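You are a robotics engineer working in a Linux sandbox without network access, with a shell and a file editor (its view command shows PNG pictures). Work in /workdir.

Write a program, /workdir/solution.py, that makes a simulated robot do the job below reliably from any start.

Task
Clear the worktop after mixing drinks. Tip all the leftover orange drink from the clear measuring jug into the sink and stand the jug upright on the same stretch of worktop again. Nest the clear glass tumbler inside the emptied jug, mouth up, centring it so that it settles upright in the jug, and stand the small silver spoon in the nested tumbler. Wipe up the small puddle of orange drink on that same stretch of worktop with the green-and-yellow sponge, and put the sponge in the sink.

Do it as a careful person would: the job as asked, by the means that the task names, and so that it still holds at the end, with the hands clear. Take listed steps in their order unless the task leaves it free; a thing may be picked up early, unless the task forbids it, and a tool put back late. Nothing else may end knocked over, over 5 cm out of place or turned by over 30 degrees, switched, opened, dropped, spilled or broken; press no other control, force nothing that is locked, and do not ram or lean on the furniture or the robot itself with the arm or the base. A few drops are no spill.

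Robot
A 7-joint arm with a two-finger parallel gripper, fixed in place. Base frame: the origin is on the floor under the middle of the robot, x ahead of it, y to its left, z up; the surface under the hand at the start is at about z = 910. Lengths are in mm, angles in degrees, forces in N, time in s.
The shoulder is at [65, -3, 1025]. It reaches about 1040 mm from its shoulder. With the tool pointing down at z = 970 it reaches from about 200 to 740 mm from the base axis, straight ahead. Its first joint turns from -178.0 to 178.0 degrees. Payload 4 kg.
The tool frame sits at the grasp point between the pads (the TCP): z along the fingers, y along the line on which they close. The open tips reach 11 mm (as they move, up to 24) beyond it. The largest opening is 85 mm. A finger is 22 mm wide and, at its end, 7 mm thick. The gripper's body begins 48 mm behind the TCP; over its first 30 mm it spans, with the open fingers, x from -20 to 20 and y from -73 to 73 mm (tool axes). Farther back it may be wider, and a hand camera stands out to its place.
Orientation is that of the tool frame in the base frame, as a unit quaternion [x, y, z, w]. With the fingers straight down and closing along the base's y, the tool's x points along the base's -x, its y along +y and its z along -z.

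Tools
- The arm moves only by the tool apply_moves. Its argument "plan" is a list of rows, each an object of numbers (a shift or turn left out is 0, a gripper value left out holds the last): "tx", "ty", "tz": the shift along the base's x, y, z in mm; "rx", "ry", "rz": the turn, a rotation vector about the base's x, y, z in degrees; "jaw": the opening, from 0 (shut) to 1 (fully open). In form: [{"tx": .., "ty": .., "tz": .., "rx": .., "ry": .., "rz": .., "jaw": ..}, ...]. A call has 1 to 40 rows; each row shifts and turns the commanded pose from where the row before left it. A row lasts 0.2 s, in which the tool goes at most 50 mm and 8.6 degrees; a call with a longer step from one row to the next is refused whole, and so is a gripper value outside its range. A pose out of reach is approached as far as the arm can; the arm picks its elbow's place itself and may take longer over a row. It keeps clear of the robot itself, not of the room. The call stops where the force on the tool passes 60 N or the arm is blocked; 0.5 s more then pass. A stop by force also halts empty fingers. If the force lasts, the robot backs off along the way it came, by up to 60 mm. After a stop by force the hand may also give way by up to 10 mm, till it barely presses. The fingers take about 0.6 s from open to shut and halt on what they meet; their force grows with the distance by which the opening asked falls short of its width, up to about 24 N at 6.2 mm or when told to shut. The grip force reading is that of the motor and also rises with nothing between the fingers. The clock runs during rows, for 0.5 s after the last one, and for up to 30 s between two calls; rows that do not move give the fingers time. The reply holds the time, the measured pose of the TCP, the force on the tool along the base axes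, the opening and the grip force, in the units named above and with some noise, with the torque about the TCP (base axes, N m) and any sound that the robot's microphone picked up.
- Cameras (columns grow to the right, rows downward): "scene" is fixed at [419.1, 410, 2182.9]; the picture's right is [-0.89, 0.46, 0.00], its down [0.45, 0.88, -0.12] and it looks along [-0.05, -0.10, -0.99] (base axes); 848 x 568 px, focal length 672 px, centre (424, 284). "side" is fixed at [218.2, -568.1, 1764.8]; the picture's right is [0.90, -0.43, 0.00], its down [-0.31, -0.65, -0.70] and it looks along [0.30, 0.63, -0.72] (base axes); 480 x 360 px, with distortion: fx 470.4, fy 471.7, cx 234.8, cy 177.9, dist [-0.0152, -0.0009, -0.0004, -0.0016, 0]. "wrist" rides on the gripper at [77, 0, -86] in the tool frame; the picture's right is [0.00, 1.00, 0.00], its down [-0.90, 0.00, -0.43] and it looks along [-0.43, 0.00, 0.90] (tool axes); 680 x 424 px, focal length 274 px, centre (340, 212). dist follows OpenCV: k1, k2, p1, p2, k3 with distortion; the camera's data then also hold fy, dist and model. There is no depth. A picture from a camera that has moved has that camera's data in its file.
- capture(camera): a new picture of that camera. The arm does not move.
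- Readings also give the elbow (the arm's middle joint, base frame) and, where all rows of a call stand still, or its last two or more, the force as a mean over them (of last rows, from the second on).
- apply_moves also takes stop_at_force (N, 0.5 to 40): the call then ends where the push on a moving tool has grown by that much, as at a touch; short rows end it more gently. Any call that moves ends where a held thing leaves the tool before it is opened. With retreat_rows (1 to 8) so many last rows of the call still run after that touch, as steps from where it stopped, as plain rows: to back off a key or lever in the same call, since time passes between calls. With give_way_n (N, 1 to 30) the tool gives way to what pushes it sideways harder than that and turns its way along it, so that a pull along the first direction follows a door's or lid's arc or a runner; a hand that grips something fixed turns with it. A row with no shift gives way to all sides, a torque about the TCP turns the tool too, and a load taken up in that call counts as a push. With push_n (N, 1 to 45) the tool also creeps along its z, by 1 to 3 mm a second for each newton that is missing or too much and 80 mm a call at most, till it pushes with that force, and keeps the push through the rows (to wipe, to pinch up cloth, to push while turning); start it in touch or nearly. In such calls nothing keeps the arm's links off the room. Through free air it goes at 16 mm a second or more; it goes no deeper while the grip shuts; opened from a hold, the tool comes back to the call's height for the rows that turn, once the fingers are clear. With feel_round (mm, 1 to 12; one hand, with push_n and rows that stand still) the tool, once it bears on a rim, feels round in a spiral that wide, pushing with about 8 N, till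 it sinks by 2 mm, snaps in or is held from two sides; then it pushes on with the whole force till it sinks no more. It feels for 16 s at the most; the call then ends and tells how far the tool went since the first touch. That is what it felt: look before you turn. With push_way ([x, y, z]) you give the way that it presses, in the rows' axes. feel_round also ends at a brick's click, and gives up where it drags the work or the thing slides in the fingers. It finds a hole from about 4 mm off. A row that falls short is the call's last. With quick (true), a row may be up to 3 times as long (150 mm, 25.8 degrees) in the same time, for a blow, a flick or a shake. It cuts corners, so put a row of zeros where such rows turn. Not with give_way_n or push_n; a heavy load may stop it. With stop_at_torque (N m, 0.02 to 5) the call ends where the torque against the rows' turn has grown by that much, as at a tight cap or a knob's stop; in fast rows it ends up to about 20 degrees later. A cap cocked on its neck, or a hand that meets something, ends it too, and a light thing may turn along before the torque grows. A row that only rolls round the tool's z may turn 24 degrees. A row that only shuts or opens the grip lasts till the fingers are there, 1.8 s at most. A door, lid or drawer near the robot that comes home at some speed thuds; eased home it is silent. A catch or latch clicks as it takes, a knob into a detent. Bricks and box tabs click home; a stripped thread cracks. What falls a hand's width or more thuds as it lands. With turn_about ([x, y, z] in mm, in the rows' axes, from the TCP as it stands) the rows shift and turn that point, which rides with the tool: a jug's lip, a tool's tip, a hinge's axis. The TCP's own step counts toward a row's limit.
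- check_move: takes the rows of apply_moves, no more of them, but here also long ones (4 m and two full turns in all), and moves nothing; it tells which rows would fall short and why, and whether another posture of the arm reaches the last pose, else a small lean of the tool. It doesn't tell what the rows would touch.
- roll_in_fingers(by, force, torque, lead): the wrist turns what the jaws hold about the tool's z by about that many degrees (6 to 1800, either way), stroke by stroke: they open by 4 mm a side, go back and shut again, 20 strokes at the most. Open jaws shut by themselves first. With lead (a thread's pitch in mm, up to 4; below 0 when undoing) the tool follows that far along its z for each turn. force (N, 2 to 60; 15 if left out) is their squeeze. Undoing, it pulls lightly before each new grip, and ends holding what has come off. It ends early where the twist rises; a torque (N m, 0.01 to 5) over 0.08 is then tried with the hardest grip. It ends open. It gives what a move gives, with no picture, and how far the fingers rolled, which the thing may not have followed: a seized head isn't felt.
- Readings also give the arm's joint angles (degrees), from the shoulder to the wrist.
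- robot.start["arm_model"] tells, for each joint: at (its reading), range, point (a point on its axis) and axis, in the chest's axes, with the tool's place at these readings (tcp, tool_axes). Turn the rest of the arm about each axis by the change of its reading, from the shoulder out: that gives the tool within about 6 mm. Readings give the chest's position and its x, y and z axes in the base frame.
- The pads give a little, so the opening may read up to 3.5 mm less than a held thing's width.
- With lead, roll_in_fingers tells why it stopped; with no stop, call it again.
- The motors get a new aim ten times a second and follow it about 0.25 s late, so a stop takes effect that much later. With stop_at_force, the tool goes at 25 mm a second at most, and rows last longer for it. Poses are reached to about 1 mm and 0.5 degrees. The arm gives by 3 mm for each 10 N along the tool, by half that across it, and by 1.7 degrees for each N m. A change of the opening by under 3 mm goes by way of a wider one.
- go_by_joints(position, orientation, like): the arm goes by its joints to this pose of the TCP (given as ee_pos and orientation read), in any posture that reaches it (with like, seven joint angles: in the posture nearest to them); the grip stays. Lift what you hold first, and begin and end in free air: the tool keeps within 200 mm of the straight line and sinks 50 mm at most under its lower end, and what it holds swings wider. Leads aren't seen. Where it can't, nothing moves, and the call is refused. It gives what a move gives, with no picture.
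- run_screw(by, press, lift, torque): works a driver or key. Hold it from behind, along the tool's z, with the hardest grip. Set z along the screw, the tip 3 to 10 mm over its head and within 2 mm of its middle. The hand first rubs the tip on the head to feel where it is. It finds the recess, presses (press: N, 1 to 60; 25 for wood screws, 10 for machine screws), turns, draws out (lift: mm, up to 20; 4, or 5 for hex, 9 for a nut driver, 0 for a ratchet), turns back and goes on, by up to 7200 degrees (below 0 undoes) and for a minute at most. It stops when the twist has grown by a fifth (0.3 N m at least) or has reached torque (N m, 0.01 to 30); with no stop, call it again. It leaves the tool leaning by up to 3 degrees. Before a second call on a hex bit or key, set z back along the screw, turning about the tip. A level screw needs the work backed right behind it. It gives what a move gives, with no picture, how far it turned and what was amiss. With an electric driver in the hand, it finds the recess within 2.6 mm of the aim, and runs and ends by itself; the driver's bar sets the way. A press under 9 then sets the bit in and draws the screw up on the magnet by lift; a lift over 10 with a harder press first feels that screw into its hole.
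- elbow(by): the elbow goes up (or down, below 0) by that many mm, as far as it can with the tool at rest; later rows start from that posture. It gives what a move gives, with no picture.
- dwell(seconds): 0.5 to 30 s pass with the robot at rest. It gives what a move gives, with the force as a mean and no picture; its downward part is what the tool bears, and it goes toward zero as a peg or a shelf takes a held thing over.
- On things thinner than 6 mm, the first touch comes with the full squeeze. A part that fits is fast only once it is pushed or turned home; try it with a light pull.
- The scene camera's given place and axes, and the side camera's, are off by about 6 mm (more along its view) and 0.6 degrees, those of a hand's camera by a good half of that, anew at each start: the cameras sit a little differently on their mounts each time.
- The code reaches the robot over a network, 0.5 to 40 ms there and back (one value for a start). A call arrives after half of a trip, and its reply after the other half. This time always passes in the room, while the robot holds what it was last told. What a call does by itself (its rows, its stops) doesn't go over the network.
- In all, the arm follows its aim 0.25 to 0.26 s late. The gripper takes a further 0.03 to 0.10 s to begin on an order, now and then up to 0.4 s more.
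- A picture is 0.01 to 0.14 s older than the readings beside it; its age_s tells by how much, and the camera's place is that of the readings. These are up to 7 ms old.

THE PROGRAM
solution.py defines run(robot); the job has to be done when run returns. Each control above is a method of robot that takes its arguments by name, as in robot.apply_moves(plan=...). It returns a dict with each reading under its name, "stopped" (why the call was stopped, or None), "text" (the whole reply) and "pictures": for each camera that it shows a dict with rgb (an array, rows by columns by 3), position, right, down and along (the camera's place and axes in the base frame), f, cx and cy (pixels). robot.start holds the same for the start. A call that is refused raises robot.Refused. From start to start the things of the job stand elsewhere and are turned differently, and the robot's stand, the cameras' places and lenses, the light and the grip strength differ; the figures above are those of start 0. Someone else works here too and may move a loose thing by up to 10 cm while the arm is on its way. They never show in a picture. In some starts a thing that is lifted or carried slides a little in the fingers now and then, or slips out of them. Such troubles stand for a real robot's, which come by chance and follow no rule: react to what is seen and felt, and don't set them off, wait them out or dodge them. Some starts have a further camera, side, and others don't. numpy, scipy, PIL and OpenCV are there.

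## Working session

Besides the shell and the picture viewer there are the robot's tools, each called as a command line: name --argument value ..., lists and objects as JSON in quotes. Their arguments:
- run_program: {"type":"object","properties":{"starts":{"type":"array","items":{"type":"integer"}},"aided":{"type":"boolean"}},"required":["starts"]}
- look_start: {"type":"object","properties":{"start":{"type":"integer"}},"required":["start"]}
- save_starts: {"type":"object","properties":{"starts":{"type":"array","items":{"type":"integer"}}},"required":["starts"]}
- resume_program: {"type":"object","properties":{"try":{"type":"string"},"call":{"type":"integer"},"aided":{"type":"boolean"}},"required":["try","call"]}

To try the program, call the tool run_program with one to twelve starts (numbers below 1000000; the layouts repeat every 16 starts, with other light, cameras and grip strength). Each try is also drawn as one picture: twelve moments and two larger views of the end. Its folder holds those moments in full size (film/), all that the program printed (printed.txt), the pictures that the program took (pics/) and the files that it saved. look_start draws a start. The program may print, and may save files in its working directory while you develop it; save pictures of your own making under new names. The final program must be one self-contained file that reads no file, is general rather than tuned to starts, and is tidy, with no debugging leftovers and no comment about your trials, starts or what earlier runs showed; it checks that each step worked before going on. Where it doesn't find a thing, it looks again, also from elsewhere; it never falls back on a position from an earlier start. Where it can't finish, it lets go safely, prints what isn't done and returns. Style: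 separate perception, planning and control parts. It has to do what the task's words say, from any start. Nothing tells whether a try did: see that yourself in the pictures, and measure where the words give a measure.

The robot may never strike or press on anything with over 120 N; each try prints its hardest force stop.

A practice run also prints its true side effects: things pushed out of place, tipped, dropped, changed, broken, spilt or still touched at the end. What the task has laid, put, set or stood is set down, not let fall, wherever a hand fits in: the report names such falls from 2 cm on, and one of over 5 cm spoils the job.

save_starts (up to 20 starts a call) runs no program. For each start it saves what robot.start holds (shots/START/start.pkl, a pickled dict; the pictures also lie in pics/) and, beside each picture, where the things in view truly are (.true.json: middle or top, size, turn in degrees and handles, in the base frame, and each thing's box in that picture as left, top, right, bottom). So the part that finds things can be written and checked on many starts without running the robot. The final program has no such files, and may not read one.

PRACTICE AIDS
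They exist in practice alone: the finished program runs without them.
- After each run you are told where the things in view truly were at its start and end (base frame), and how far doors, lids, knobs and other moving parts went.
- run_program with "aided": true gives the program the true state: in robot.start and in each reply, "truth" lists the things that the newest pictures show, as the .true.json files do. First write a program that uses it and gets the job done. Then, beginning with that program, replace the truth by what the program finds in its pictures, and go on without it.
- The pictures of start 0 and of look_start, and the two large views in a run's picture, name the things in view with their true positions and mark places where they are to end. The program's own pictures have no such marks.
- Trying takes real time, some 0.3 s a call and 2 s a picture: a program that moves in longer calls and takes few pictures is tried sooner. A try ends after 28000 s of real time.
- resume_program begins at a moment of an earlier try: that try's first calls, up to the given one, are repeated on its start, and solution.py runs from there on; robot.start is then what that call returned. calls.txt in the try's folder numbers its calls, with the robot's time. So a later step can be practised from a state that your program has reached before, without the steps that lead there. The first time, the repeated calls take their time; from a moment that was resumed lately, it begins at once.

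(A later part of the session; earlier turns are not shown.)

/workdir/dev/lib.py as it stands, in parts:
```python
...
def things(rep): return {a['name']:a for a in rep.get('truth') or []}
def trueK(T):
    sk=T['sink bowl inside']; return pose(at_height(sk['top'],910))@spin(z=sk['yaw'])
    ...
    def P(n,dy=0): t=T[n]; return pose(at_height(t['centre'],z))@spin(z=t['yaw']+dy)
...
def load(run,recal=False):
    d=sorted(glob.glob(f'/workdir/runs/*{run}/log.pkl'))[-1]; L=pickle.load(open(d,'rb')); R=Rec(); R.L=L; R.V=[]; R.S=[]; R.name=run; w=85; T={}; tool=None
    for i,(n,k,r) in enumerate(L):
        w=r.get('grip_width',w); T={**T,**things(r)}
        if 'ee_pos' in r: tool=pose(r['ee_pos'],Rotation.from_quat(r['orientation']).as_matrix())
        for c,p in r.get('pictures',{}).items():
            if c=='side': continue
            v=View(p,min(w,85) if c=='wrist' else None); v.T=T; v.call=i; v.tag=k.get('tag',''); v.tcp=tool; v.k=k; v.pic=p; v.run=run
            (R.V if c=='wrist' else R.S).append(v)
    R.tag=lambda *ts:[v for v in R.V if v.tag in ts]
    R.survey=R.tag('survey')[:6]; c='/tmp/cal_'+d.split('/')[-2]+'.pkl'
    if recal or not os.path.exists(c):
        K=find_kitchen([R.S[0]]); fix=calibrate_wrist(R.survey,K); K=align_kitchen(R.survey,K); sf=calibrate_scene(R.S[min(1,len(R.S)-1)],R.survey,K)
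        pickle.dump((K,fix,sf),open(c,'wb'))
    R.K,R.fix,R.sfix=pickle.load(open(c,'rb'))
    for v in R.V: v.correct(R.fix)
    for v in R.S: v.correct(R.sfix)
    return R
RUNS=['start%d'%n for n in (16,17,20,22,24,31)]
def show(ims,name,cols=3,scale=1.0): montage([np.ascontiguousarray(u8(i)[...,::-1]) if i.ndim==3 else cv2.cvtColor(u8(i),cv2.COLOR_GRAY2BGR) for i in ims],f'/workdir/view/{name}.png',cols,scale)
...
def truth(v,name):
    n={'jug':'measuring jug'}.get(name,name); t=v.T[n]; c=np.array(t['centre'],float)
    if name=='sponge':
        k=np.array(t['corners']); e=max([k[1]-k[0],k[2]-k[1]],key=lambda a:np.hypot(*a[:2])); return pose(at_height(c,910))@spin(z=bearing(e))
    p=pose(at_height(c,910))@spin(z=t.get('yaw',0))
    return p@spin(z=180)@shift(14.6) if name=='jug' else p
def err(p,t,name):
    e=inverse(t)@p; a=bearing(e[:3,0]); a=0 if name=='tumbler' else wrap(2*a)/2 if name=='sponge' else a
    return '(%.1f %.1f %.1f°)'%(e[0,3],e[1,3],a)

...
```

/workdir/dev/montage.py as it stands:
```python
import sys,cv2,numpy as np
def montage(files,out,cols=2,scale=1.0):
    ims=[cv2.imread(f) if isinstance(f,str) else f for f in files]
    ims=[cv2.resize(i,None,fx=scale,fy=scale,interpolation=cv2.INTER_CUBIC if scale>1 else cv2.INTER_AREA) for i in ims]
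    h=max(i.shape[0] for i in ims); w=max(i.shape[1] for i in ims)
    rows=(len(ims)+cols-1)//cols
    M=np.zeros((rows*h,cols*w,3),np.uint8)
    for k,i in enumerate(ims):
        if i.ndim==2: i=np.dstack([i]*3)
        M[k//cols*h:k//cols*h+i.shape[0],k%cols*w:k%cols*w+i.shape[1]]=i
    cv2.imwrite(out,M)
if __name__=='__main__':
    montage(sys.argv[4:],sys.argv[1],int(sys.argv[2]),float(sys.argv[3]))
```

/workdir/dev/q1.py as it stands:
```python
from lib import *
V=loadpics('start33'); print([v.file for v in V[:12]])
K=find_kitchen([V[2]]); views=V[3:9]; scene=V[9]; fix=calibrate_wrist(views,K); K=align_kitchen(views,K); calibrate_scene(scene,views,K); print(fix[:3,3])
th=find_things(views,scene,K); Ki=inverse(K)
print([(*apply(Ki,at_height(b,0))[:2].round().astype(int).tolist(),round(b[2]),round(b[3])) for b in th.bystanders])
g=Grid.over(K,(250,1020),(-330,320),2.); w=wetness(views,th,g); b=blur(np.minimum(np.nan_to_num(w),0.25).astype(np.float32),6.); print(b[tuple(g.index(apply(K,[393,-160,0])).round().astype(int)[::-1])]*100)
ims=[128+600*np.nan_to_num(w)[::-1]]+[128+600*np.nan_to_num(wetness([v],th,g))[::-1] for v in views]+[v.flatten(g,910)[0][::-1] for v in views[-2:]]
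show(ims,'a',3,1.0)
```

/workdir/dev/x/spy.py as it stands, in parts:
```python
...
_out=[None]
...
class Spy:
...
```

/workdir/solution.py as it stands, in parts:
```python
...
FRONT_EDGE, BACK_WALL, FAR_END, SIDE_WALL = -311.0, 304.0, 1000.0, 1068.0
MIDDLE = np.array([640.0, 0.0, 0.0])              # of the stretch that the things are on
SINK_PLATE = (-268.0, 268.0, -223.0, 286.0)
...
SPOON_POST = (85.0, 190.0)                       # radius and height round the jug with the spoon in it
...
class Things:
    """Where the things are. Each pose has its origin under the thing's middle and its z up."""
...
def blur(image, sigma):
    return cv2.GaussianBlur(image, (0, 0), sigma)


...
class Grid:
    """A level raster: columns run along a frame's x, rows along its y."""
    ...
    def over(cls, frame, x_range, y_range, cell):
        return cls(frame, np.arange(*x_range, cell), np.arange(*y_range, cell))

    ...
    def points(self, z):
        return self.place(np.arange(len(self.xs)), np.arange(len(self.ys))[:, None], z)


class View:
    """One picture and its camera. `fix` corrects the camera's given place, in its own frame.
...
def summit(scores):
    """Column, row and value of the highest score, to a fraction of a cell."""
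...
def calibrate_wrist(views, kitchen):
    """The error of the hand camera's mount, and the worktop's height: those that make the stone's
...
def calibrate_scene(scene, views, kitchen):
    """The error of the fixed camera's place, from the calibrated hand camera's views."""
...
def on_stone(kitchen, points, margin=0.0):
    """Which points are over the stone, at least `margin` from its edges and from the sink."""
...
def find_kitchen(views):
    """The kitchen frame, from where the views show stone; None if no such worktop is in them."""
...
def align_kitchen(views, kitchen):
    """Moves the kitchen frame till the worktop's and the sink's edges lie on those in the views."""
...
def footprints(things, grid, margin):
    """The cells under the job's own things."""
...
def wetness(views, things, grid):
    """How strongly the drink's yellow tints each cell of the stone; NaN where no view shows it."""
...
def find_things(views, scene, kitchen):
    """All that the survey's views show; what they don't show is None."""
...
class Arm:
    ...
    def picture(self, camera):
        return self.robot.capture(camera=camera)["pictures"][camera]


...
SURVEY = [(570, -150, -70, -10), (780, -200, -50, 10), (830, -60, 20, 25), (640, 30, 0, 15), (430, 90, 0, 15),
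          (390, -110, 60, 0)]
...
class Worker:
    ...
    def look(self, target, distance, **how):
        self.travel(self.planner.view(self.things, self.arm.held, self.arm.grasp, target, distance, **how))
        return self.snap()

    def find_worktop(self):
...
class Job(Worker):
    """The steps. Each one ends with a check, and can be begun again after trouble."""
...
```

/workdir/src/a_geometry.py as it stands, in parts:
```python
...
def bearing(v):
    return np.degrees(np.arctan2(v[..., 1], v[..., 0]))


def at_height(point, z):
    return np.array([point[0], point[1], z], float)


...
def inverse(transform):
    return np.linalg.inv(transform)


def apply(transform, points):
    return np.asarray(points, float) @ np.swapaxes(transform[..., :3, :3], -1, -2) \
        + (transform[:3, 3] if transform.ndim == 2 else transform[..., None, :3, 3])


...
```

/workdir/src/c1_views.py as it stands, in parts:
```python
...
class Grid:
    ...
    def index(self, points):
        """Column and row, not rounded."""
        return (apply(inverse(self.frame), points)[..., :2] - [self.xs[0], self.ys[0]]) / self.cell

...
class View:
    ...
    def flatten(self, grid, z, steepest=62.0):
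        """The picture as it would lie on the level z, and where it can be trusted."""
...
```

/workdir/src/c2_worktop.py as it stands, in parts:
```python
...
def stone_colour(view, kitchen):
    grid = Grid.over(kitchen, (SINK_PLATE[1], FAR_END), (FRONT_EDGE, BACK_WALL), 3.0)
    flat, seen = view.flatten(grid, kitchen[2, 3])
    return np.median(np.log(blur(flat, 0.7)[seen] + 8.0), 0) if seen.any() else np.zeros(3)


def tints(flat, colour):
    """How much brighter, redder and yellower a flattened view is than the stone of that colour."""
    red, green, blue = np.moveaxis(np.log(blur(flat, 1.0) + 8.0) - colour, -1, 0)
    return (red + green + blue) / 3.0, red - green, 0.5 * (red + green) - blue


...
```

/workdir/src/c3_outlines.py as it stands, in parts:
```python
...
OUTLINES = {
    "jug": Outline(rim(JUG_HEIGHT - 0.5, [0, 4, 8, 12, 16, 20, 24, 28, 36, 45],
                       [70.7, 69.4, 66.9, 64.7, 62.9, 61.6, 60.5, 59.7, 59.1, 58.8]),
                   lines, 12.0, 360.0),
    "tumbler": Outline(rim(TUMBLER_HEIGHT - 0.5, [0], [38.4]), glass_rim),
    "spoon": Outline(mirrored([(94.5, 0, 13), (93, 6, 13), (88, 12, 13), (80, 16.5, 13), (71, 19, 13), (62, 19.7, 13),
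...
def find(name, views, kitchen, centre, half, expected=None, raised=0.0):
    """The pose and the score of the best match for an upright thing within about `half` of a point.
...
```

```bash
cd /workdir && cat >> dev/q1.py <<'E'
print(th.puddle)
grid = Grid.over(K, (SINK_PLATE[1], FAR_END), (FRONT_EDGE, BACK_WALL), 2.0); points=grid.points(910.)
free = on_stone(K, points, 4.0) & ~footprints(th, grid, 8.0); print(free.mean())
wet = np.where(free, np.nan_to_num(wetness(views, th, grid)), 0.0).astype(np.float32); print(summit(blur(np.minimum(wet,.25),6.)))
E
timeout 300 python3 dev/q1.py | tail -8; grep -n "find_puddle" -B2 -A3 solution.py | sed -n 1,60p
```

```text
[(898, 58, 67, 23), (848, 212, 27, 23), (833, 211, 30, 23), (813, 209, 27, 23), (785, 207, 18, 23), (758, 207, 15, 23), (733, 207, 14, 23), (708, 206, 15, 23), (682, 206, 15, 23), (658, 206, 15, 23), (632, 207, 15, 23), (608, 206, 15, 23), (583, 206, 14, 23), (885, 55, 56, 46), (876, 47, 48, 66), (885, 53, 27, 86), (855, 28, 32, 86), (853, 26, 23, 106), (875, 40, 19, 106), (891, 64, 15, 106), (850, 21, 11, 126), (888, 61, 18, 126), (883, 54, 11, 146)]
7.2924623
[[  1.    0.    0.  406.1]
 [  0.    1.    0.  276.5]
 [  0.    0.    1.  910. ]
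 [  0.    0.    0.    1. ]]
0.876951600312256
(np.float64(278.7138176560402), np.float64(262.87479224801064), 0.0846700444817543)
542-
543-
544:def find_puddle(views, things):
545-    """The puddle's pose, or None, and its radius."""
546-    grid = Grid.over(things.kitchen, (SINK_PLATE[1], FAR_END), (FRONT_EDGE, BACK_WALL), 2.0)
547-    points = grid.points(things.level)
--
786-        things.spoon_stands = things.nested is not None and things.spoon is None and spoon_stands(views, things)
787-    things.bystanders = find_bystanders([*views, scene], things)
788:    things.puddle, things.puddle_radius = find_puddle(views, things)
789-    return things
790-
791-
--
1943-    _wrap('find',_find); _wrap('find_in_hand',_hand)
1944-    for n in('drink_left','standing_spoon'): _wrap(n,lambda r,*a:'%.3f'%r)
1945:    _wrap('puddle_left',lambda r,*a:'%.3f'%r[0]); _wrap('find_puddle',lambda r,v,th:r[0] is not None and (apply(inverse(th.kitchen),r[0][:3,3]),round(r[1])))
1946-    _wrap('find_bystanders',lambda r,v,th:(len(r),max(b[3] for b in r)))
1947-    _wrap('calibrate_wrist',lambda r,*a:(r[0][:3,3],turn_vector(r[0][:3,:3]),round(r[1],1)))
1948-    real=print
```

```bash
cd /workdir && cat > dev/q2.py <<'E'
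import sys,json,glob,cv2
src=open('/workdir/runs/009_start33/solution.py').read(); exec(compile(src,'sol','exec'))
V=[]
for f in sorted(glob.glob('/workdir/runs/009_start33/pics/*.json'))[:12]:
    if 'side' in f: continue
    p=json.load(open(f)); p['rgb']=cv2.imread(f[:-4]+'png')[...,::-1]; V.append(View(p,85 if 'wrist' in f else None))
K=find_kitchen([V[2]]); views=V[3:9]; scene=V[9]; fix,z=calibrate_wrist(views,K); K[2,3]=z; K=align_kitchen(views,K); calibrate_scene(scene,views,K); print(fix[:3,3],z)
th=find_things(views,scene,K); print(th.puddle, th.puddle_radius, len(th.bystanders))
E
timeout 300 python3 dev/q2.py; sed -n 544,560p runs/009_start33/solution.py; cat runs/009_start33/calls.txt | head -30 | cut -c1-150
```

```text
[ 2.9 -0.2 -1.2] 911.8494803673846
None 0.0 24
def find_puddle(views, things):
    """The puddle's pose, or None, and its radius."""
    grid = Grid.over(things.kitchen, (SINK_PLATE[1], FAR_END), (FRONT_EDGE, BACK_WALL), 2.0)
    points = grid.points(things.level)
    free = on_stone(things.kitchen, points, 4.0) & ~footprints(things, grid, 8.0)
    for x, y, radius, _ in things.bystanders:
        free &= np.hypot(points[..., 0] - x, points[..., 1] - y) > radius + 8.0
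    wet = np.where(free, np.nan_to_num(wetness(views, things, grid)), 0.0).astype(np.float32)
    column, row, strength = summit(blur(np.minimum(wet, 0.25), 6.0))
    if strength < 0.05:
        return None, 0.0
    stain = opened(blur(wet, 1.5) > 0.4 * strength, 2)
    labels, _ = ndimage.label(cv2.circle(stain.astype(np.uint8), (round(column), round(row)), 5, 1, -1))
    rows, columns = np.nonzero(labels == labels[round(row), round(column)])
    (column, row), radius = cv2.minEnclosingCircle(np.column_stack([columns, rows]).astype(np.float32))
    return pose(grid.place(column, row, things.level)), radius * grid.cell

1 0.0 s capture
2 4.2 s go_by_joints
3 7.5 s go_by_joints
4 10.7 s go_by_joints
5 14.0 s go_by_joints
6 14.0 s capture
7 16.4 s go_by_joints
8 16.4 s capture
9 19.6 s go_by_joints
10 22.7 s go_by_joints
11 22.7 s capture
12 25.1 s go_by_joints
13 25.1 s capture
14 26.8 s go_by_joints
15 26.8 s capture
16 29.4 s go_by_joints
17 32.0 s go_by_joints
18 32.0 s capture
19 32.1 s capture
20 51.1 s apply_moves
21 52.1 s dwell
22 54.8 s go_by_joints
23 57.4 s go_by_joints
24 57.4 s capture
25 60.4 s apply_moves
26 60.4 s capture
27 62.5 s apply_moves
28 63.6 s apply_moves
29 64.6 s dwell
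30 65.8 s apply_moves
```

```bash
cd /workdir && cat >> dev/q2.py <<'E'
Ki=inverse(K); print([(*apply(Ki,at_height(b,0))[:2].round().astype(int).tolist(),round(b[2]),round(b[3])) for b in th.bystanders])
grid = Grid.over(K, (SINK_PLATE[1], FAR_END), (FRONT_EDGE, BACK_WALL), 2.0); w=wetness(views,th,grid)
b=blur(np.minimum(np.nan_to_num(w),0.25).astype(np.float32),6.); print(b[tuple(grid.index(apply(K,[393,-160,0])).round().astype(int)[::-1])]*100)
print([stone_colour(v,K).round(2).tolist() for v in views])
for n in OUTLINES: print(n,apply(Ki,getattr(th,n)[:3,3]))
E
timeout 300 python3 dev/q2.py
```

```text
[ 2.9 -0.2 -1.2] 911.8494803673846
None 0.0 24
[(398, -149, 25, 23), (897, 58, 67, 23), (848, 212, 27, 23), (833, 211, 30, 23), (813, 209, 27, 23), (786, 206, 19, 23), (758, 205, 14, 23), (732, 205, 15, 23), (708, 205, 14, 23), (682, 205, 15, 23), (658, 206, 15, 23), (632, 207, 15, 23), (608, 206, 15, 23), (583, 206, 14, 23), (885, 55, 56, 46), (875, 47, 48, 66), (857, 30, 32, 86), (887, 52, 26, 86), (854, 25, 22, 106), (873, 40, 17, 106), (889, 62, 15, 106), (850, 21, 11, 126), (888, 61, 18, 126), (883, 54, 10, 146)]
7.534741
[[4.46999979019165, 4.449999809265137, 4.320000171661377], [4.349999904632568, 4.320000171661377, 4.179999828338623], [4.449999809265137, 4.429999828338623, 4.28000020980835], [4.400000095367432, 4.380000114440918, 4.230000019073486], [4.449999809265137, 4.420000076293945, 4.28000020980835], [4.349999904632568, 4.340000152587891, 4.190000057220459]]
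jug [644.5  91.2   0. ]
tumbler [606.1 -33.9   0. ]
spoon [ 732.3 -101.5    0. ]
sponge [456.5 152.2   0. ]
```

```bash
cd /workdir && cat > dev/x/survey_only.py <<'E'
def run(robot):
    global _spy
    _out[0]=open('dev.txt','w'); _spy=Spy(robot); job=_spy.job=Job(_spy)
    job.things=Things(job.find_worktop()); K=job.things.kitchen
    job.things=replace(job.things, bystanders=[(*apply(K, MIDDLE)[:2], 480.0, SPOON_POST[1])])
    def survey():
        for x,y,roll,lean in SURVEY: job.look(apply(K,[x,y,0.0]),400.0,roll=roll,lean=lean)
        job.arm.picture('scene')
    survey(); pickle.dump(_spy.log,open('log.pkl','wb'))
E
cat src/[a-f]*.py dev/x/spy.py dev/x/survey_only.py > solution.py; python3 -m py_compile solution.py
```

```text
(no output)
```

run_program --starts '[98,99,100,101,102,103,104,106,107,109,110,111]' --aided true

```text
start 98: the program ran to its end; ended at 26 s after 17 calls; force stops 0; side effects: sponge was laid on the spill, not wiped over it; picture: runs/010_start98/film.png
truly, at the start (base frame, mm): sponge middle [616.0, 421.0, 926.0]; sink bowl inside top [207.0, 631.0, 740.0], turned -45.0 degrees; measuring jug middle [682.0, 110.0, 982.0], turned 17.0 degrees; sink bowl middle [208.0, 633.0, 752.0], turned -45.0 degrees; right sink unit worktop top [661.0, 170.0, 910.0], turned -45.0 degrees; tumbler middle [549.0, 222.0, 956.0], turned 170.0 degrees; spoon middle [569.0, -64.0, 919.0], turned -177.0 degrees
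truly, at the end (base frame, mm): sponge middle [616.0, 421.0, 926.0]; sink bowl inside top [207.0, 631.0, 740.0], turned -45.0 degrees; measuring jug middle [682.0, 110.0, 982.0], turned 17.0 degrees; sink bowl middle [208.0, 633.0, 752.0], turned -45.0 degrees; right sink unit worktop top [661.0, 170.0, 910.0], turned -45.0 degrees; tumbler middle [549.0, 222.0, 956.0], turned 170.0 degrees; spoon middle [569.0, -64.0, 919.0], turned -177.0 degrees
truly, parts that move: sink unit cupboard drawer slides from 0 (shut) to 475 (open) mm: 0 at the start, 0 to 0 on the way, 0 at the end; tap spout turns from 0 (shut) to 60 (open) degrees: 0 at the start, 0 to 0 on the way, 0 at the end

start 99: the program ran to its end; ended at 25 s after 17 calls; force stops 0; side effects: sponge was laid on the spill, not wiped over it; picture: runs/010_start99/film.png
truly, at the start (base frame, mm): sponge middle [653.0, -104.0, 926.0]; sink bowl inside top [543.0, 250.0, 740.0], turned -90.0 degrees; measuring jug middle [555.0, -404.0, 982.0], turned -1.0 degrees; sink bowl middle [545.0, 250.0, 752.0], turned -90.0 degrees; right sink unit worktop top [538.0, -398.0, 910.0], turned -90.0 degrees; tumbler middle [429.0, -264.0, 956.0], turned -161.0 degrees; spoon middle [431.0, -682.0, 919.0], turned -51.0 degrees
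truly, at the end (base frame, mm): sponge middle [653.0, -104.0, 926.0]; sink bowl inside top [543.0, 250.0, 740.0], turned -90.0 degrees; measuring jug middle [555.0, -404.0, 982.0], turned -1.0 degrees; sink bowl middle [545.0, 250.0, 752.0], turned -90.0 degrees; right sink unit worktop top [538.0, -398.0, 910.0], turned -90.0 degrees; tumbler middle [429.0, -264.0, 956.0], turned -161.0 degrees; spoon middle [431.0, -682.0, 919.0], turned -51.0 degrees
truly, parts that move: sink unit cupboard drawer slides from 0 (shut) to 475 (open) mm: 0 at the start, 0 to 0 on the way, 0 at the end; tap spout turns from 0 (shut) to 60 (open) degrees: 0 at the start, 0 to 0 on the way, 0 at the end

start 100: the program ran to its end; ended at 33 s after 20 calls; force stops 0; side effects: sponge was laid on the spill, not wiped over it; picture: runs/010_start100/film.png
truly, at the start (base frame, mm): sponge middle [399.0, -347.0, 926.0]; sink bowl inside top [543.0, 200.0, 740.0], turned -90.0 degrees; measuring jug middle [606.0, -542.0, 982.0], turned 9.0 degrees; sink bowl middle [545.0, 200.0, 752.0], turned -90.0 degrees; right sink unit worktop top [538.0, -448.0, 910.0], turned -90.0 degrees; tumbler middle [620.0, -344.0, 956.0], turned 129.0 degrees; spoon middle [391.0, -611.0, 919.0], turned 82.0 degrees; tap spout middle [700.0, 200.0, 1182.0], turned to 0.0 degrees (shut 0.0, open 60.0)
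truly, at the end (base frame, mm): sponge middle [399.0, -347.0, 926.0]; sink bowl inside top [543.0, 200.0, 740.0], turned -90.0 degrees; measuring jug middle [606.0, -542.0, 982.0], turned 9.0 degrees; sink bowl middle [545.0, 200.0, 752.0], turned -90.0 degrees; right sink unit worktop top [538.0, -448.0, 910.0], turned -90.0 degrees; tumbler middle [620.0, -344.0, 956.0], turned 129.0 degrees; spoon middle [391.0, -611.0, 919.0], turned 82.0 degrees
truly, parts that move: tap spout turns from 0 (shut) to 60 (open) degrees: 0 at the start, 0 to 0 on the way, 0 at the end

start 101: the program ran to its end; ended at 25 s after 17 calls; force stops 0; side effects: sponge was laid on the spill, not wiped over it; picture: runs/010_start101/film.png
truly, at the start (base frame, mm): sponge middle [565.0, -242.0, 926.0]; sink bowl inside top [593.0, 200.0, 740.0], turned -90.0 degrees; measuring jug middle [598.0, -503.0, 982.0], turned -1.0 degrees; sink bowl middle [595.0, 200.0, 752.0], turned -90.0 degrees; right sink unit worktop top [588.0, -448.0, 910.0], turned -90.0 degrees; tumbler middle [634.0, -364.0, 956.0], turned -170.0 degrees; spoon middle [397.0, -599.0, 919.0], turned 155.0 degrees
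truly, at the end (base frame, mm): sponge middle [565.0, -242.0, 926.0]; sink bowl inside top [593.0, 200.0, 740.0], turned -90.0 degrees; measuring jug middle [598.0, -503.0, 982.0], turned -1.0 degrees; sink bowl middle [595.0, 200.0, 752.0], turned -90.0 degrees; right sink unit worktop top [588.0, -448.0, 910.0], turned -90.0 degrees; tumbler middle [634.0, -364.0, 956.0], turned -170.0 degrees; spoon middle [397.0, -599.0, 919.0], turned 155.0 degrees
truly, parts that move: sink unit cupboard drawer slides from 0 (shut) to 475 (open) mm: 0 at the start, 0 to 0 on the way, 0 at the end; tap spout turns from 0 (shut) to 60 (open) degrees: 0 at the start, 0 to 0 on the way, 0 at the end

start 102: the program ran to its end; ended at 31 s after 19 calls; force stops 0; side effects: sponge was laid on the spill, not wiped over it; picture: runs/010_start102/film.png
truly, at the start (base frame, mm): sponge middle [815.0, 455.0, 926.0]; sink bowl inside top [278.0, 632.0, 740.0], turned -45.0 degrees; measuring jug middle [758.0, 152.0, 982.0], turned 90.0 degrees; sink bowl middle [279.0, 633.0, 752.0], turned -45.0 degrees; right sink unit worktop top [732.0, 170.0, 910.0], turned -45.0 degrees; tumbler middle [595.0, 471.0, 956.0], turned 2.0 degrees; spoon middle [486.0, 101.0, 919.0], turned -153.0 degrees
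truly, at the end (base frame, mm): sponge middle [815.0, 455.0, 926.0]; sink bowl inside top [278.0, 632.0, 740.0], turned -45.0 degrees; measuring jug middle [758.0, 152.0, 982.0], turned 90.0 degrees; sink bowl middle [279.0, 633.0, 752.0], turned -45.0 degrees; right sink unit worktop top [732.0, 170.0, 910.0], turned -45.0 degrees; tumbler middle [595.0, 471.0, 956.0], turned 2.0 degrees; spoon middle [486.0, 101.0, 919.0], turned -153.0 degrees
truly, parts that move: sink unit cupboard drawer slides from 0 (shut) to 475 (open) mm: 0 at the start, 0 to 0 on the way, 0 at the end

start 103: the program ran to its end; ended at 27 s after 18 calls; force stops 0; side effects: sponge was laid on the spill, not wiped over it; picture: runs/010_start103/film.png
truly, at the start (base frame, mm): sponge middle [894.0, -197.0, 926.0]; sink bowl inside top [643.0, 250.0, 740.0], turned -90.0 degrees; measuring jug middle [706.0, -402.0, 982.0], turned 104.0 degrees; sink bowl middle [645.0, 250.0, 752.0], turned -90.0 degrees; right sink unit worktop top [638.0, -398.0, 910.0], turned -90.0 degrees; tumbler middle [645.0, -175.0, 956.0], turned 166.0 degrees; spoon middle [444.0, -352.0, 919.0], turned 145.0 degrees
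truly, at the end (base frame, mm): sponge middle [894.0, -197.0, 926.0]; sink bowl inside top [643.0, 250.0, 740.0], turned -90.0 degrees; measuring jug middle [706.0, -402.0, 982.0], turned 104.0 degrees; sink bowl middle [645.0, 250.0, 752.0], turned -90.0 degrees; right sink unit worktop top [638.0, -398.0, 910.0], turned -90.0 degrees; tumbler middle [645.0, -175.0, 956.0], turned 166.0 degrees; spoon middle [444.0, -352.0, 919.0], turned 145.0 degrees
truly, parts that move: sink unit cupboard drawer slides from 0 (shut) to 475 (open) mm: 0 at the start, 0 to 0 on the way, 0 at the end; tap spout turns from 0 (shut) to 60 (open) degrees: 0 at the start, 0 to 0 on the way, 0 at the end

start 104: the program ran to its end; ended at 27 s after 17 calls; force stops 0; side effects: sponge was laid on the spill, not wiped over it; picture: runs/010_start104/film.png
truly, at the start (base frame, mm): sponge middle [630.0, 216.0, 926.0]; sink bowl inside top [313.0, 596.0, 740.0], turned -45.0 degrees; measuring jug middle [794.0, 156.0, 982.0], turned -60.0 degrees; sink bowl middle [314.0, 597.0, 752.0], turned -45.0 degrees; right sink unit worktop top [768.0, 135.0, 910.0], turned -45.0 degrees; tumbler middle [779.0, 452.0, 956.0], turned -157.0 degrees; spoon middle [745.0, -204.0, 919.0], turned -84.0 degrees
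truly, at the end (base frame, mm): sponge middle [630.0, 216.0, 926.0]; sink bowl inside top [313.0, 596.0, 740.0], turned -45.0 degrees; measuring jug middle [794.0, 156.0, 982.0], turned -60.0 degrees; sink bowl middle [314.0, 597.0, 752.0], turned -45.0 degrees; right sink unit worktop top [768.0, 135.0, 910.0], turned -45.0 degrees; tumbler middle [779.0, 452.0, 956.0], turned -157.0 degrees; spoon middle [745.0, -204.0, 919.0], turned -84.0 degrees
truly, parts that move: sink unit cupboard drawer slides from 0 (shut) to 475 (open) mm: 0 at the start, 0 to 0 on the way, 0 at the end; tap spout turns from 0 (shut) to 60 (open) degrees: 0 at the start, 0 to 0 on the way, 0 at the end

start 106: the program ran to its end; ended at 27 s after 18 calls; force stops 0; side effects: sponge was laid on the spill, not wiped over it; picture: runs/010_start106/film.png
truly, at the start (base frame, mm): sponge middle [663.0, 288.0, 926.0]; sink bowl inside top [278.0, 561.0, 740.0], turned -45.0 degrees; measuring jug middle [795.0, 145.0, 982.0], turned -45.0 degrees; sink bowl middle [279.0, 562.0, 752.0], turned -45.0 degrees; right sink unit worktop top [732.0, 99.0, 910.0], turned -45.0 degrees; tumbler middle [660.0, 74.0, 956.0], turned 69.0 degrees; spoon middle [824.0, -204.0, 919.0], turned -82.0 degrees
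truly, at the end (base frame, mm): sponge middle [663.0, 288.0, 926.0]; sink bowl inside top [278.0, 561.0, 740.0], turned -45.0 degrees; measuring jug middle [795.0, 145.0, 982.0], turned -45.0 degrees; sink bowl middle [279.0, 562.0, 752.0], turned -45.0 degrees; right sink unit worktop top [732.0, 99.0, 910.0], turned -45.0 degrees; tumbler middle [660.0, 74.0, 956.0], turned 69.0 degrees; spoon middle [824.0, -204.0, 919.0], turned -82.0 degrees
truly, parts that move: sink unit cupboard drawer slides from 0 (shut) to 475 (open) mm: 0 at the start, 0 to 0 on the way, 0 at the end; tap spout turns from 0 (shut) to 60 (open) degrees: 0 at the start, 0 to 0 on the way, 0 at the end

start 107: the program ran to its end; ended at 22 s after 16 calls; force stops 0; side effects: sponge was laid on the spill, not wiped over it; picture: runs/010_start107/film.png
truly, at the start (base frame, mm): sponge middle [696.0, -236.0, 926.0]; sink bowl inside top [543.0, 200.0, 740.0], turned -90.0 degrees; measuring jug middle [594.0, -472.0, 982.0], turned 92.0 degrees; sink bowl middle [545.0, 200.0, 752.0], turned -90.0 degrees; right sink unit worktop top [538.0, -448.0, 910.0], turned -90.0 degrees; tumbler middle [521.0, -234.0, 956.0], turned -126.0 degrees; spoon middle [365.0, -533.0, 919.0], turned -172.0 degrees
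truly, at the end (base frame, mm): sponge middle [696.0, -236.0, 926.0]; sink bowl inside top [543.0, 200.0, 740.0], turned -90.0 degrees; measuring jug middle [594.0, -472.0, 982.0], turned 92.0 degrees; sink bowl middle [545.0, 200.0, 752.0], turned -90.0 degrees; right sink unit worktop top [538.0, -448.0, 910.0], turned -90.0 degrees; tumbler middle [521.0, -234.0, 956.0], turned -126.0 degrees; spoon middle [365.0, -533.0, 919.0], turned -172.0 degrees
truly, parts that move: sink unit cupboard drawer slides from 0 (shut) to 475 (open) mm: 0 at the start, 0 to 0 on the way, 0 at the end; tap spout turns from 0 (shut) to 60 (open) degrees: 0 at the start, 0 to 0 on the way, 0 at the end

start 109: the program ran to its end; ended at 32 s after 19 calls; force stops 0; side effects: sponge was laid on the spill, not wiped over it; picture: runs/010_start109/film.png
truly, at the start (base frame, mm): sponge middle [580.0, 475.0, 926.0]; sink bowl inside top [242.0, 596.0, 740.0], turned -45.0 degrees; measuring jug middle [663.0, 242.0, 982.0], turned -124.0 degrees; sink bowl middle [243.0, 597.0, 752.0], turned -45.0 degrees; right sink unit worktop top [697.0, 135.0, 910.0], turned -45.0 degrees; tumbler middle [459.0, 349.0, 956.0], turned 26.0 degrees; spoon middle [622.0, -136.0, 919.0], turned -5.0 degrees
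truly, at the end (base frame, mm): sponge middle [580.0, 475.0, 926.0]; sink bowl inside top [242.0, 596.0, 740.0], turned -45.0 degrees; measuring jug middle [663.0, 242.0, 982.0], turned -124.0 degrees; sink bowl middle [243.0, 597.0, 752.0], turned -45.0 degrees; right sink unit worktop top [697.0, 135.0, 910.0], turned -45.0 degrees; tumbler middle [459.0, 349.0, 956.0], turned 26.0 degrees; spoon middle [622.0, -136.0, 919.0], turned -5.0 degrees
truly, parts that move: sink unit cupboard drawer slides from 0 (shut) to 475 (open) mm: 0 at the start, 0 to 0 on the way, 0 at the end

start 110: the program ran to its end; ended at 32 s after 19 calls; force stops 0; side effects: sponge was laid on the spill, not wiped over it; picture: runs/010_start110/film.png
truly, at the start (base frame, mm): sponge middle [580.0, 407.0, 926.0]; sink bowl inside top [278.0, 631.0, 740.0], turned -45.0 degrees; measuring jug middle [777.0, 150.0, 982.0], turned -15.0 degrees; sink bowl middle [279.0, 633.0, 752.0], turned -45.0 degrees; right sink unit worktop top [732.0, 170.0, 910.0], turned -45.0 degrees; tumbler middle [701.0, 504.0, 956.0], turned -13.0 degrees; spoon middle [637.0, -9.0, 919.0], turned 15.0 degrees
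truly, at the end (base frame, mm): sponge middle [580.0, 407.0, 926.0]; sink bowl inside top [278.0, 631.0, 740.0], turned -45.0 degrees; measuring jug middle [777.0, 150.0, 982.0], turned -15.0 degrees; sink bowl middle [279.0, 633.0, 752.0], turned -45.0 degrees; right sink unit worktop top [732.0, 170.0, 910.0], turned -45.0 degrees; tumbler middle [701.0, 504.0, 956.0], turned -13.0 degrees; spoon middle [637.0, -9.0, 919.0], turned 15.0 degrees
truly, parts that move: sink unit cupboard drawer slides from 0 (shut) to 475 (open) mm: 0 at the start, 0 to 0 on the way, 0 at the end

start 111: the program ran to its end; ended at 25 s after 17 calls; force stops 0; side effects: sponge was laid on the spill, not wiped over it; picture: runs/010_start111/film.png
truly, at the start (base frame, mm): sponge middle [558.0, -321.0, 926.0]; sink bowl inside top [593.0, 200.0, 740.0], turned -90.0 degrees; measuring jug middle [522.0, -519.0, 982.0], turned -79.0 degrees; sink bowl middle [595.0, 200.0, 752.0], turned -90.0 degrees; right sink unit worktop top [588.0, -448.0, 910.0], turned -90.0 degrees; tumbler middle [680.0, -404.0, 956.0], turned -155.0 degrees; spoon middle [324.0, -440.0, 919.0], turned 86.0 degrees
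truly, at the end (base frame, mm): sponge middle [558.0, -321.0, 926.0]; sink bowl inside top [593.0, 200.0, 740.0], turned -90.0 degrees; measuring jug middle [522.0, -519.0, 982.0], turned -79.0 degrees; sink bowl middle [595.0, 200.0, 752.0], turned -90.0 degrees; right sink unit worktop top [588.0, -448.0, 910.0], turned -90.0 degrees; tumbler middle [680.0, -404.0, 956.0], turned -155.0 degrees; spoon middle [324.0, -440.0, 919.0], turned 86.0 degrees
truly, parts that move: sink unit cupboard drawer slides from 0 (shut) to 475 (open) mm: 0 at the start, 0 to 0 on the way, 0 at the end; tap spout turns from 0 (shut) to 60 (open) degrees: 0 at the start, 0 to 0 on the way, 0 at the end
```

```bash
cd /workdir && python3 - <<'E'
p='/workdir/dev/lib.py'; s=open(p).read()
s=s.replace("R.survey=R.tag('survey')[:6];","R.survey=[v for v in R.V if 'survey' in v.tag and 'worktop' not in v.tag][:6]; R.scene=next(v for v in R.S if v.call>R.survey[-1].call);")
s=s.replace("calibrate_scene(R.S[min(1,len(R.S)-1)],R.survey,K)","calibrate_scene(R.scene,R.survey,K)")
s+="\nSURV=RUNS+['start%d'%n for n in (98,99,100,101,102,103,104,106,107,109,110,111)]\n"
open(p,'w').write(s)
E
cat > dev/q3.py <<'E'
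from lib import *
from multiprocessing import Pool
cv2.setNumThreads(1)
def one(r):
    R=load(r); o=[r]; T=R.survey[-1].T; e=inverse(trueK(T))@R.K; o.append('K(%.1f %.1f %.2f)'%(e[0,3],e[1,3],bearing(e[:3,0])))
    for n in OUTLINES:
        p,s=find(n,R.survey,R.K,apply(R.K,MIDDLE),380); o.append('%s %.0f %s'%(n[:3],s,err(p,truth(R.survey[-1],n),n)))
    return ' '.join(o)
with Pool(2) as P:
    for l in P.imap(one,sys.argv[1:] or SURV): print(l,flush=True)
E
OMP_NUM_THREADS=1 OPENBLAS_NUM_THREADS=1 timeout 560 python3 dev/q3.py
```

```text
start16 K(-0.4 -0.8 0.02) jug 39 (-0.2 0.2 1.4°) tum 31 (-0.4 -0.6 0.0°) spo 39 (-0.6 0.3 -0.2°) spo 26 (0.3 -0.5 0.0°)
start17 K(-1.1 -0.6 0.07) jug 41 (0.2 -0.5 -0.6°) tum 33 (-0.1 -0.6 0.0°) spo 43 (0.2 0.1 -0.8°) spo 24 (-0.8 -1.8 0.1°)
start20 K(-0.8 1.0 -0.08) jug 35 (-1.0 -0.4 -0.0°) tum 34 (-0.6 -1.1 0.0°) spo 45 (-0.3 -0.6 -0.2°) spo 28 (-0.7 -1.0 -0.7°)
start22 K(0.4 -0.1 -0.05) jug 38 (1.3 0.6 0.6°) tum 32 (1.6 -0.3 0.0°) spo 33 (-2.2 0.4 -0.2°) spo 25 (-5.8 -2.1 -0.6°)
start24 K(-0.2 -1.1 0.10) jug 42 (0.2 0.1 0.6°) tum 30 (-0.3 -0.3 0.0°) spo 32 (-0.6 -0.6 0.1°) spo 34 (-0.0 0.3 -0.5°)
start31 K(0.4 -1.2 -0.03) jug 37 (0.5 0.8 1.1°) tum 33 (0.9 0.3 0.0°) spo 36 (-1.7 0.8 -0.0°) spo 37 (-0.4 0.8 -0.9°)
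start98 K(-0.5 -2.2 0.29) jug 34 (-0.1 0.1 -0.7°) tum 33 (0.0 -0.4 0.0°) spo 38 (-1.3 -0.6 0.4°) spo 30 (0.7 0.5 0.1°)
start99 K(-0.3 -0.4 -0.01) jug 39 (-0.7 -0.8 1.0°) tum 25 (-0.6 1.0 0.0°) spo 33 (-0.5 -0.4 0.2°) spo 24 (-1.9 -1.1 -1.1°)
start100 K(-0.6 -0.4 -0.10) jug 36 (0.4 -0.2 -1.0°) tum 32 (0.2 1.1 0.0°) spo 47 (-1.5 0.7 -0.2°) spo 27 (-0.9 0.0 -0.5°)
start101 K(1.1 -1.2 -0.08) jug 36 (0.5 0.9 0.0°) tum 35 (1.1 0.9 0.0°) spo 44 (-0.3 1.2 -0.2°) spo 27 (-2.8 -0.1 -0.0°)
start102 K(-1.0 -1.7 0.18) jug 39 (-0.6 -0.9 -0.2°) tum 35 (-0.4 1.1 0.0°) spo 27 (-0.9 -0.3 -0.0°) spo 25 (-5.4 0.5 -1.7°)
start103 K(-0.9 0.1 -0.01) jug 33 (-0.0 1.2 0.6°) tum 28 (-1.2 -0.4 0.0°) spo 40 (-1.4 -0.4 0.4°) spo 27 (1.8 -0.4 0.5°)
start104 K(-2.1 -0.9 0.09) jug 44 (2.0 -0.5 0.6°) tum 31 (0.9 -1.6 0.0°) spo 32 (-2.2 -0.8 0.2°) spo 34 (0.7 0.8 -0.2°)
start106 K(0.3 -1.8 0.07) jug 41 (-0.4 -0.4 0.0°) tum 34 (-0.3 -1.7 0.0°) spo 32 (-1.8 1.3 1.0°) spo 36 (0.8 1.4 -0.5°)
start107 K(0.7 -0.8 0.00) jug 39 (0.4 0.2 1.6°) tum 22 (1.6 1.2 0.0°) spo 47 (-0.4 1.2 0.2°) spo 29 (1.0 1.4 -0.4°)
start109 K(-0.3 -0.8 0.34) jug 37 (1.4 0.8 -0.0°) tum 27 (0.3 0.5 0.0°) spo 36 (-0.4 -0.0 -0.2°) spo 21 (-2.7 3.4 -0.0°)
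start110 K(-0.0 -0.2 0.01) jug 40 (0.3 0.3 0.6°) tum 26 (-0.5 0.1 0.0°) spo 39 (-0.9 -0.3 0.2°) spo 23 (-0.1 1.7 0.4°)
start111 K(0.4 -0.5 -0.01) jug 39 (-0.1 0.4 0.8°) tum 33 (0.4 1.2 0.0°) spo 42 (-2.0 -0.2 -0.0°) spo 34 (-1.7 0.6 -0.8°)
```

```bash
cd /workdir && cat > dev/q4.py <<'E'
from lib import *
ims=[]
for r in SURV:
    R=load(r); K=R.K; g=Grid.over(K,(250,1020),(-330,320),2.); P=apply(inverse(K),g.points(910.)); L=[];W=[]
    for v in R.survey:
        c=stone_colour(v,K); f,s=v.flatten(g,910); L.append(np.where(s[...,None],np.dstack(tints(f,c)),np.nan)); f,s=v.flatten(g,917); W.append(np.where(s[...,None],np.dstack(tints(f,c)),np.nan))
    import warnings; warnings.simplefilter('ignore')
    M=np.nanmedian(L,0); W=np.nanmedian(W,0); d=np.hypot(P[...,0]-393,P[...,1]+160)
    wood=(abs(P[...,1]-207)<3)&(P[...,0]>600)&(P[...,0]<830)
    pr=lambda a:'[%.2f %.2f %.2f]'%tuple(a)
    print(r,'puddle',pr(np.nanmedian(M[d<16],0)),'red90 %.2f'%np.nanpercentile(M[d<25][:,1],90),'ring',pr(np.nanmedian(M[(d>38)&(d<55)],0)),'wood',pr(np.nanmedian(W[wood],0)),'red20 %.2f'%np.nanpercentile(W[wood][:,1],20))
    ims.append((128+np.nan_to_num(np.dstack([M[...,1]*500,M[...,2]*300,M[...,0]*0])))[::-1])
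show(ims,'a',5,0.8)
E
timeout 560 python3 dev/q4.py
```

```text
start16 puddle [-0.10 0.11 0.23] red90 0.12 ring [0.12 0.01 -0.02] wood [0.32 0.15 0.30] red20 0.14
start17 puddle [-0.10 0.11 0.25] red90 0.13 ring [0.13 0.01 -0.03] wood [0.33 0.05 0.06] red20 0.01
start20 puddle [-0.19 0.11 0.23] red90 0.12 ring [0.02 0.02 -0.00] wood [0.30 0.14 0.29] red20 0.06
start22 puddle [-0.09 0.10 0.24] red90 0.12 ring [0.15 0.00 -0.03] wood [0.30 0.14 0.29] red20 0.13
start24 puddle [-0.19 0.10 0.25] red90 0.12 ring [0.03 0.01 0.00] wood [0.28 0.14 0.29] red20 0.12
start31 puddle [-0.21 0.10 0.23] red90 0.12 ring [0.01 0.01 -0.00] wood [0.33 0.14 0.29] red20 0.13
start98 puddle [-0.03 0.11 0.24] red90 0.13 ring [0.18 0.01 -0.04] wood [0.35 0.16 0.29] red20 0.16
start99 puddle [-0.26 0.09 0.22] red90 0.11 ring [-0.02 0.00 0.00] wood [0.28 0.16 0.30] red20 0.15
start100 puddle [-0.21 0.11 0.24] red90 0.13 ring [-0.01 0.02 -0.00] wood [0.32 0.15 0.29] red20 0.07
start101 puddle [-0.24 0.10 0.24] red90 0.12 ring [0.00 0.01 0.01] wood [0.31 0.14 0.29] red20 0.14
start102 puddle [-0.06 0.10 0.24] red90 0.12 ring [0.15 0.00 -0.03] wood [0.32 0.16 0.30] red20 0.15
start103 puddle [-0.17 0.10 0.25] red90 0.12 ring [0.05 0.01 -0.01] wood [0.29 0.12 0.22] red20 0.04
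start104 puddle [-0.19 0.10 0.25] red90 0.12 ring [0.05 0.01 0.00] wood [0.26 0.16 0.31] red20 0.15
start106 puddle [-0.20 0.10 0.26] red90 0.12 ring [0.03 0.01 0.01] wood [0.31 0.06 0.08] red20 0.03
start107 puddle [-0.24 0.10 0.26] red90 0.12 ring [-0.02 0.01 0.01] wood [0.26 0.15 0.29] red20 0.11
start109 puddle [-0.10 0.10 0.24] red90 0.12 ring [0.09 0.01 -0.02] wood [0.32 0.16 0.30] red20 0.15
start110 puddle [-0.05 0.12 0.24] red90 0.14 ring [0.15 0.02 -0.03] wood [0.29 0.17 0.30] red20 0.17
start111 puddle [-0.24 0.10 0.23] red90 0.13 ring [-0.00 0.01 -0.01] wood [0.35 0.16 0.30] red20 0.15
```

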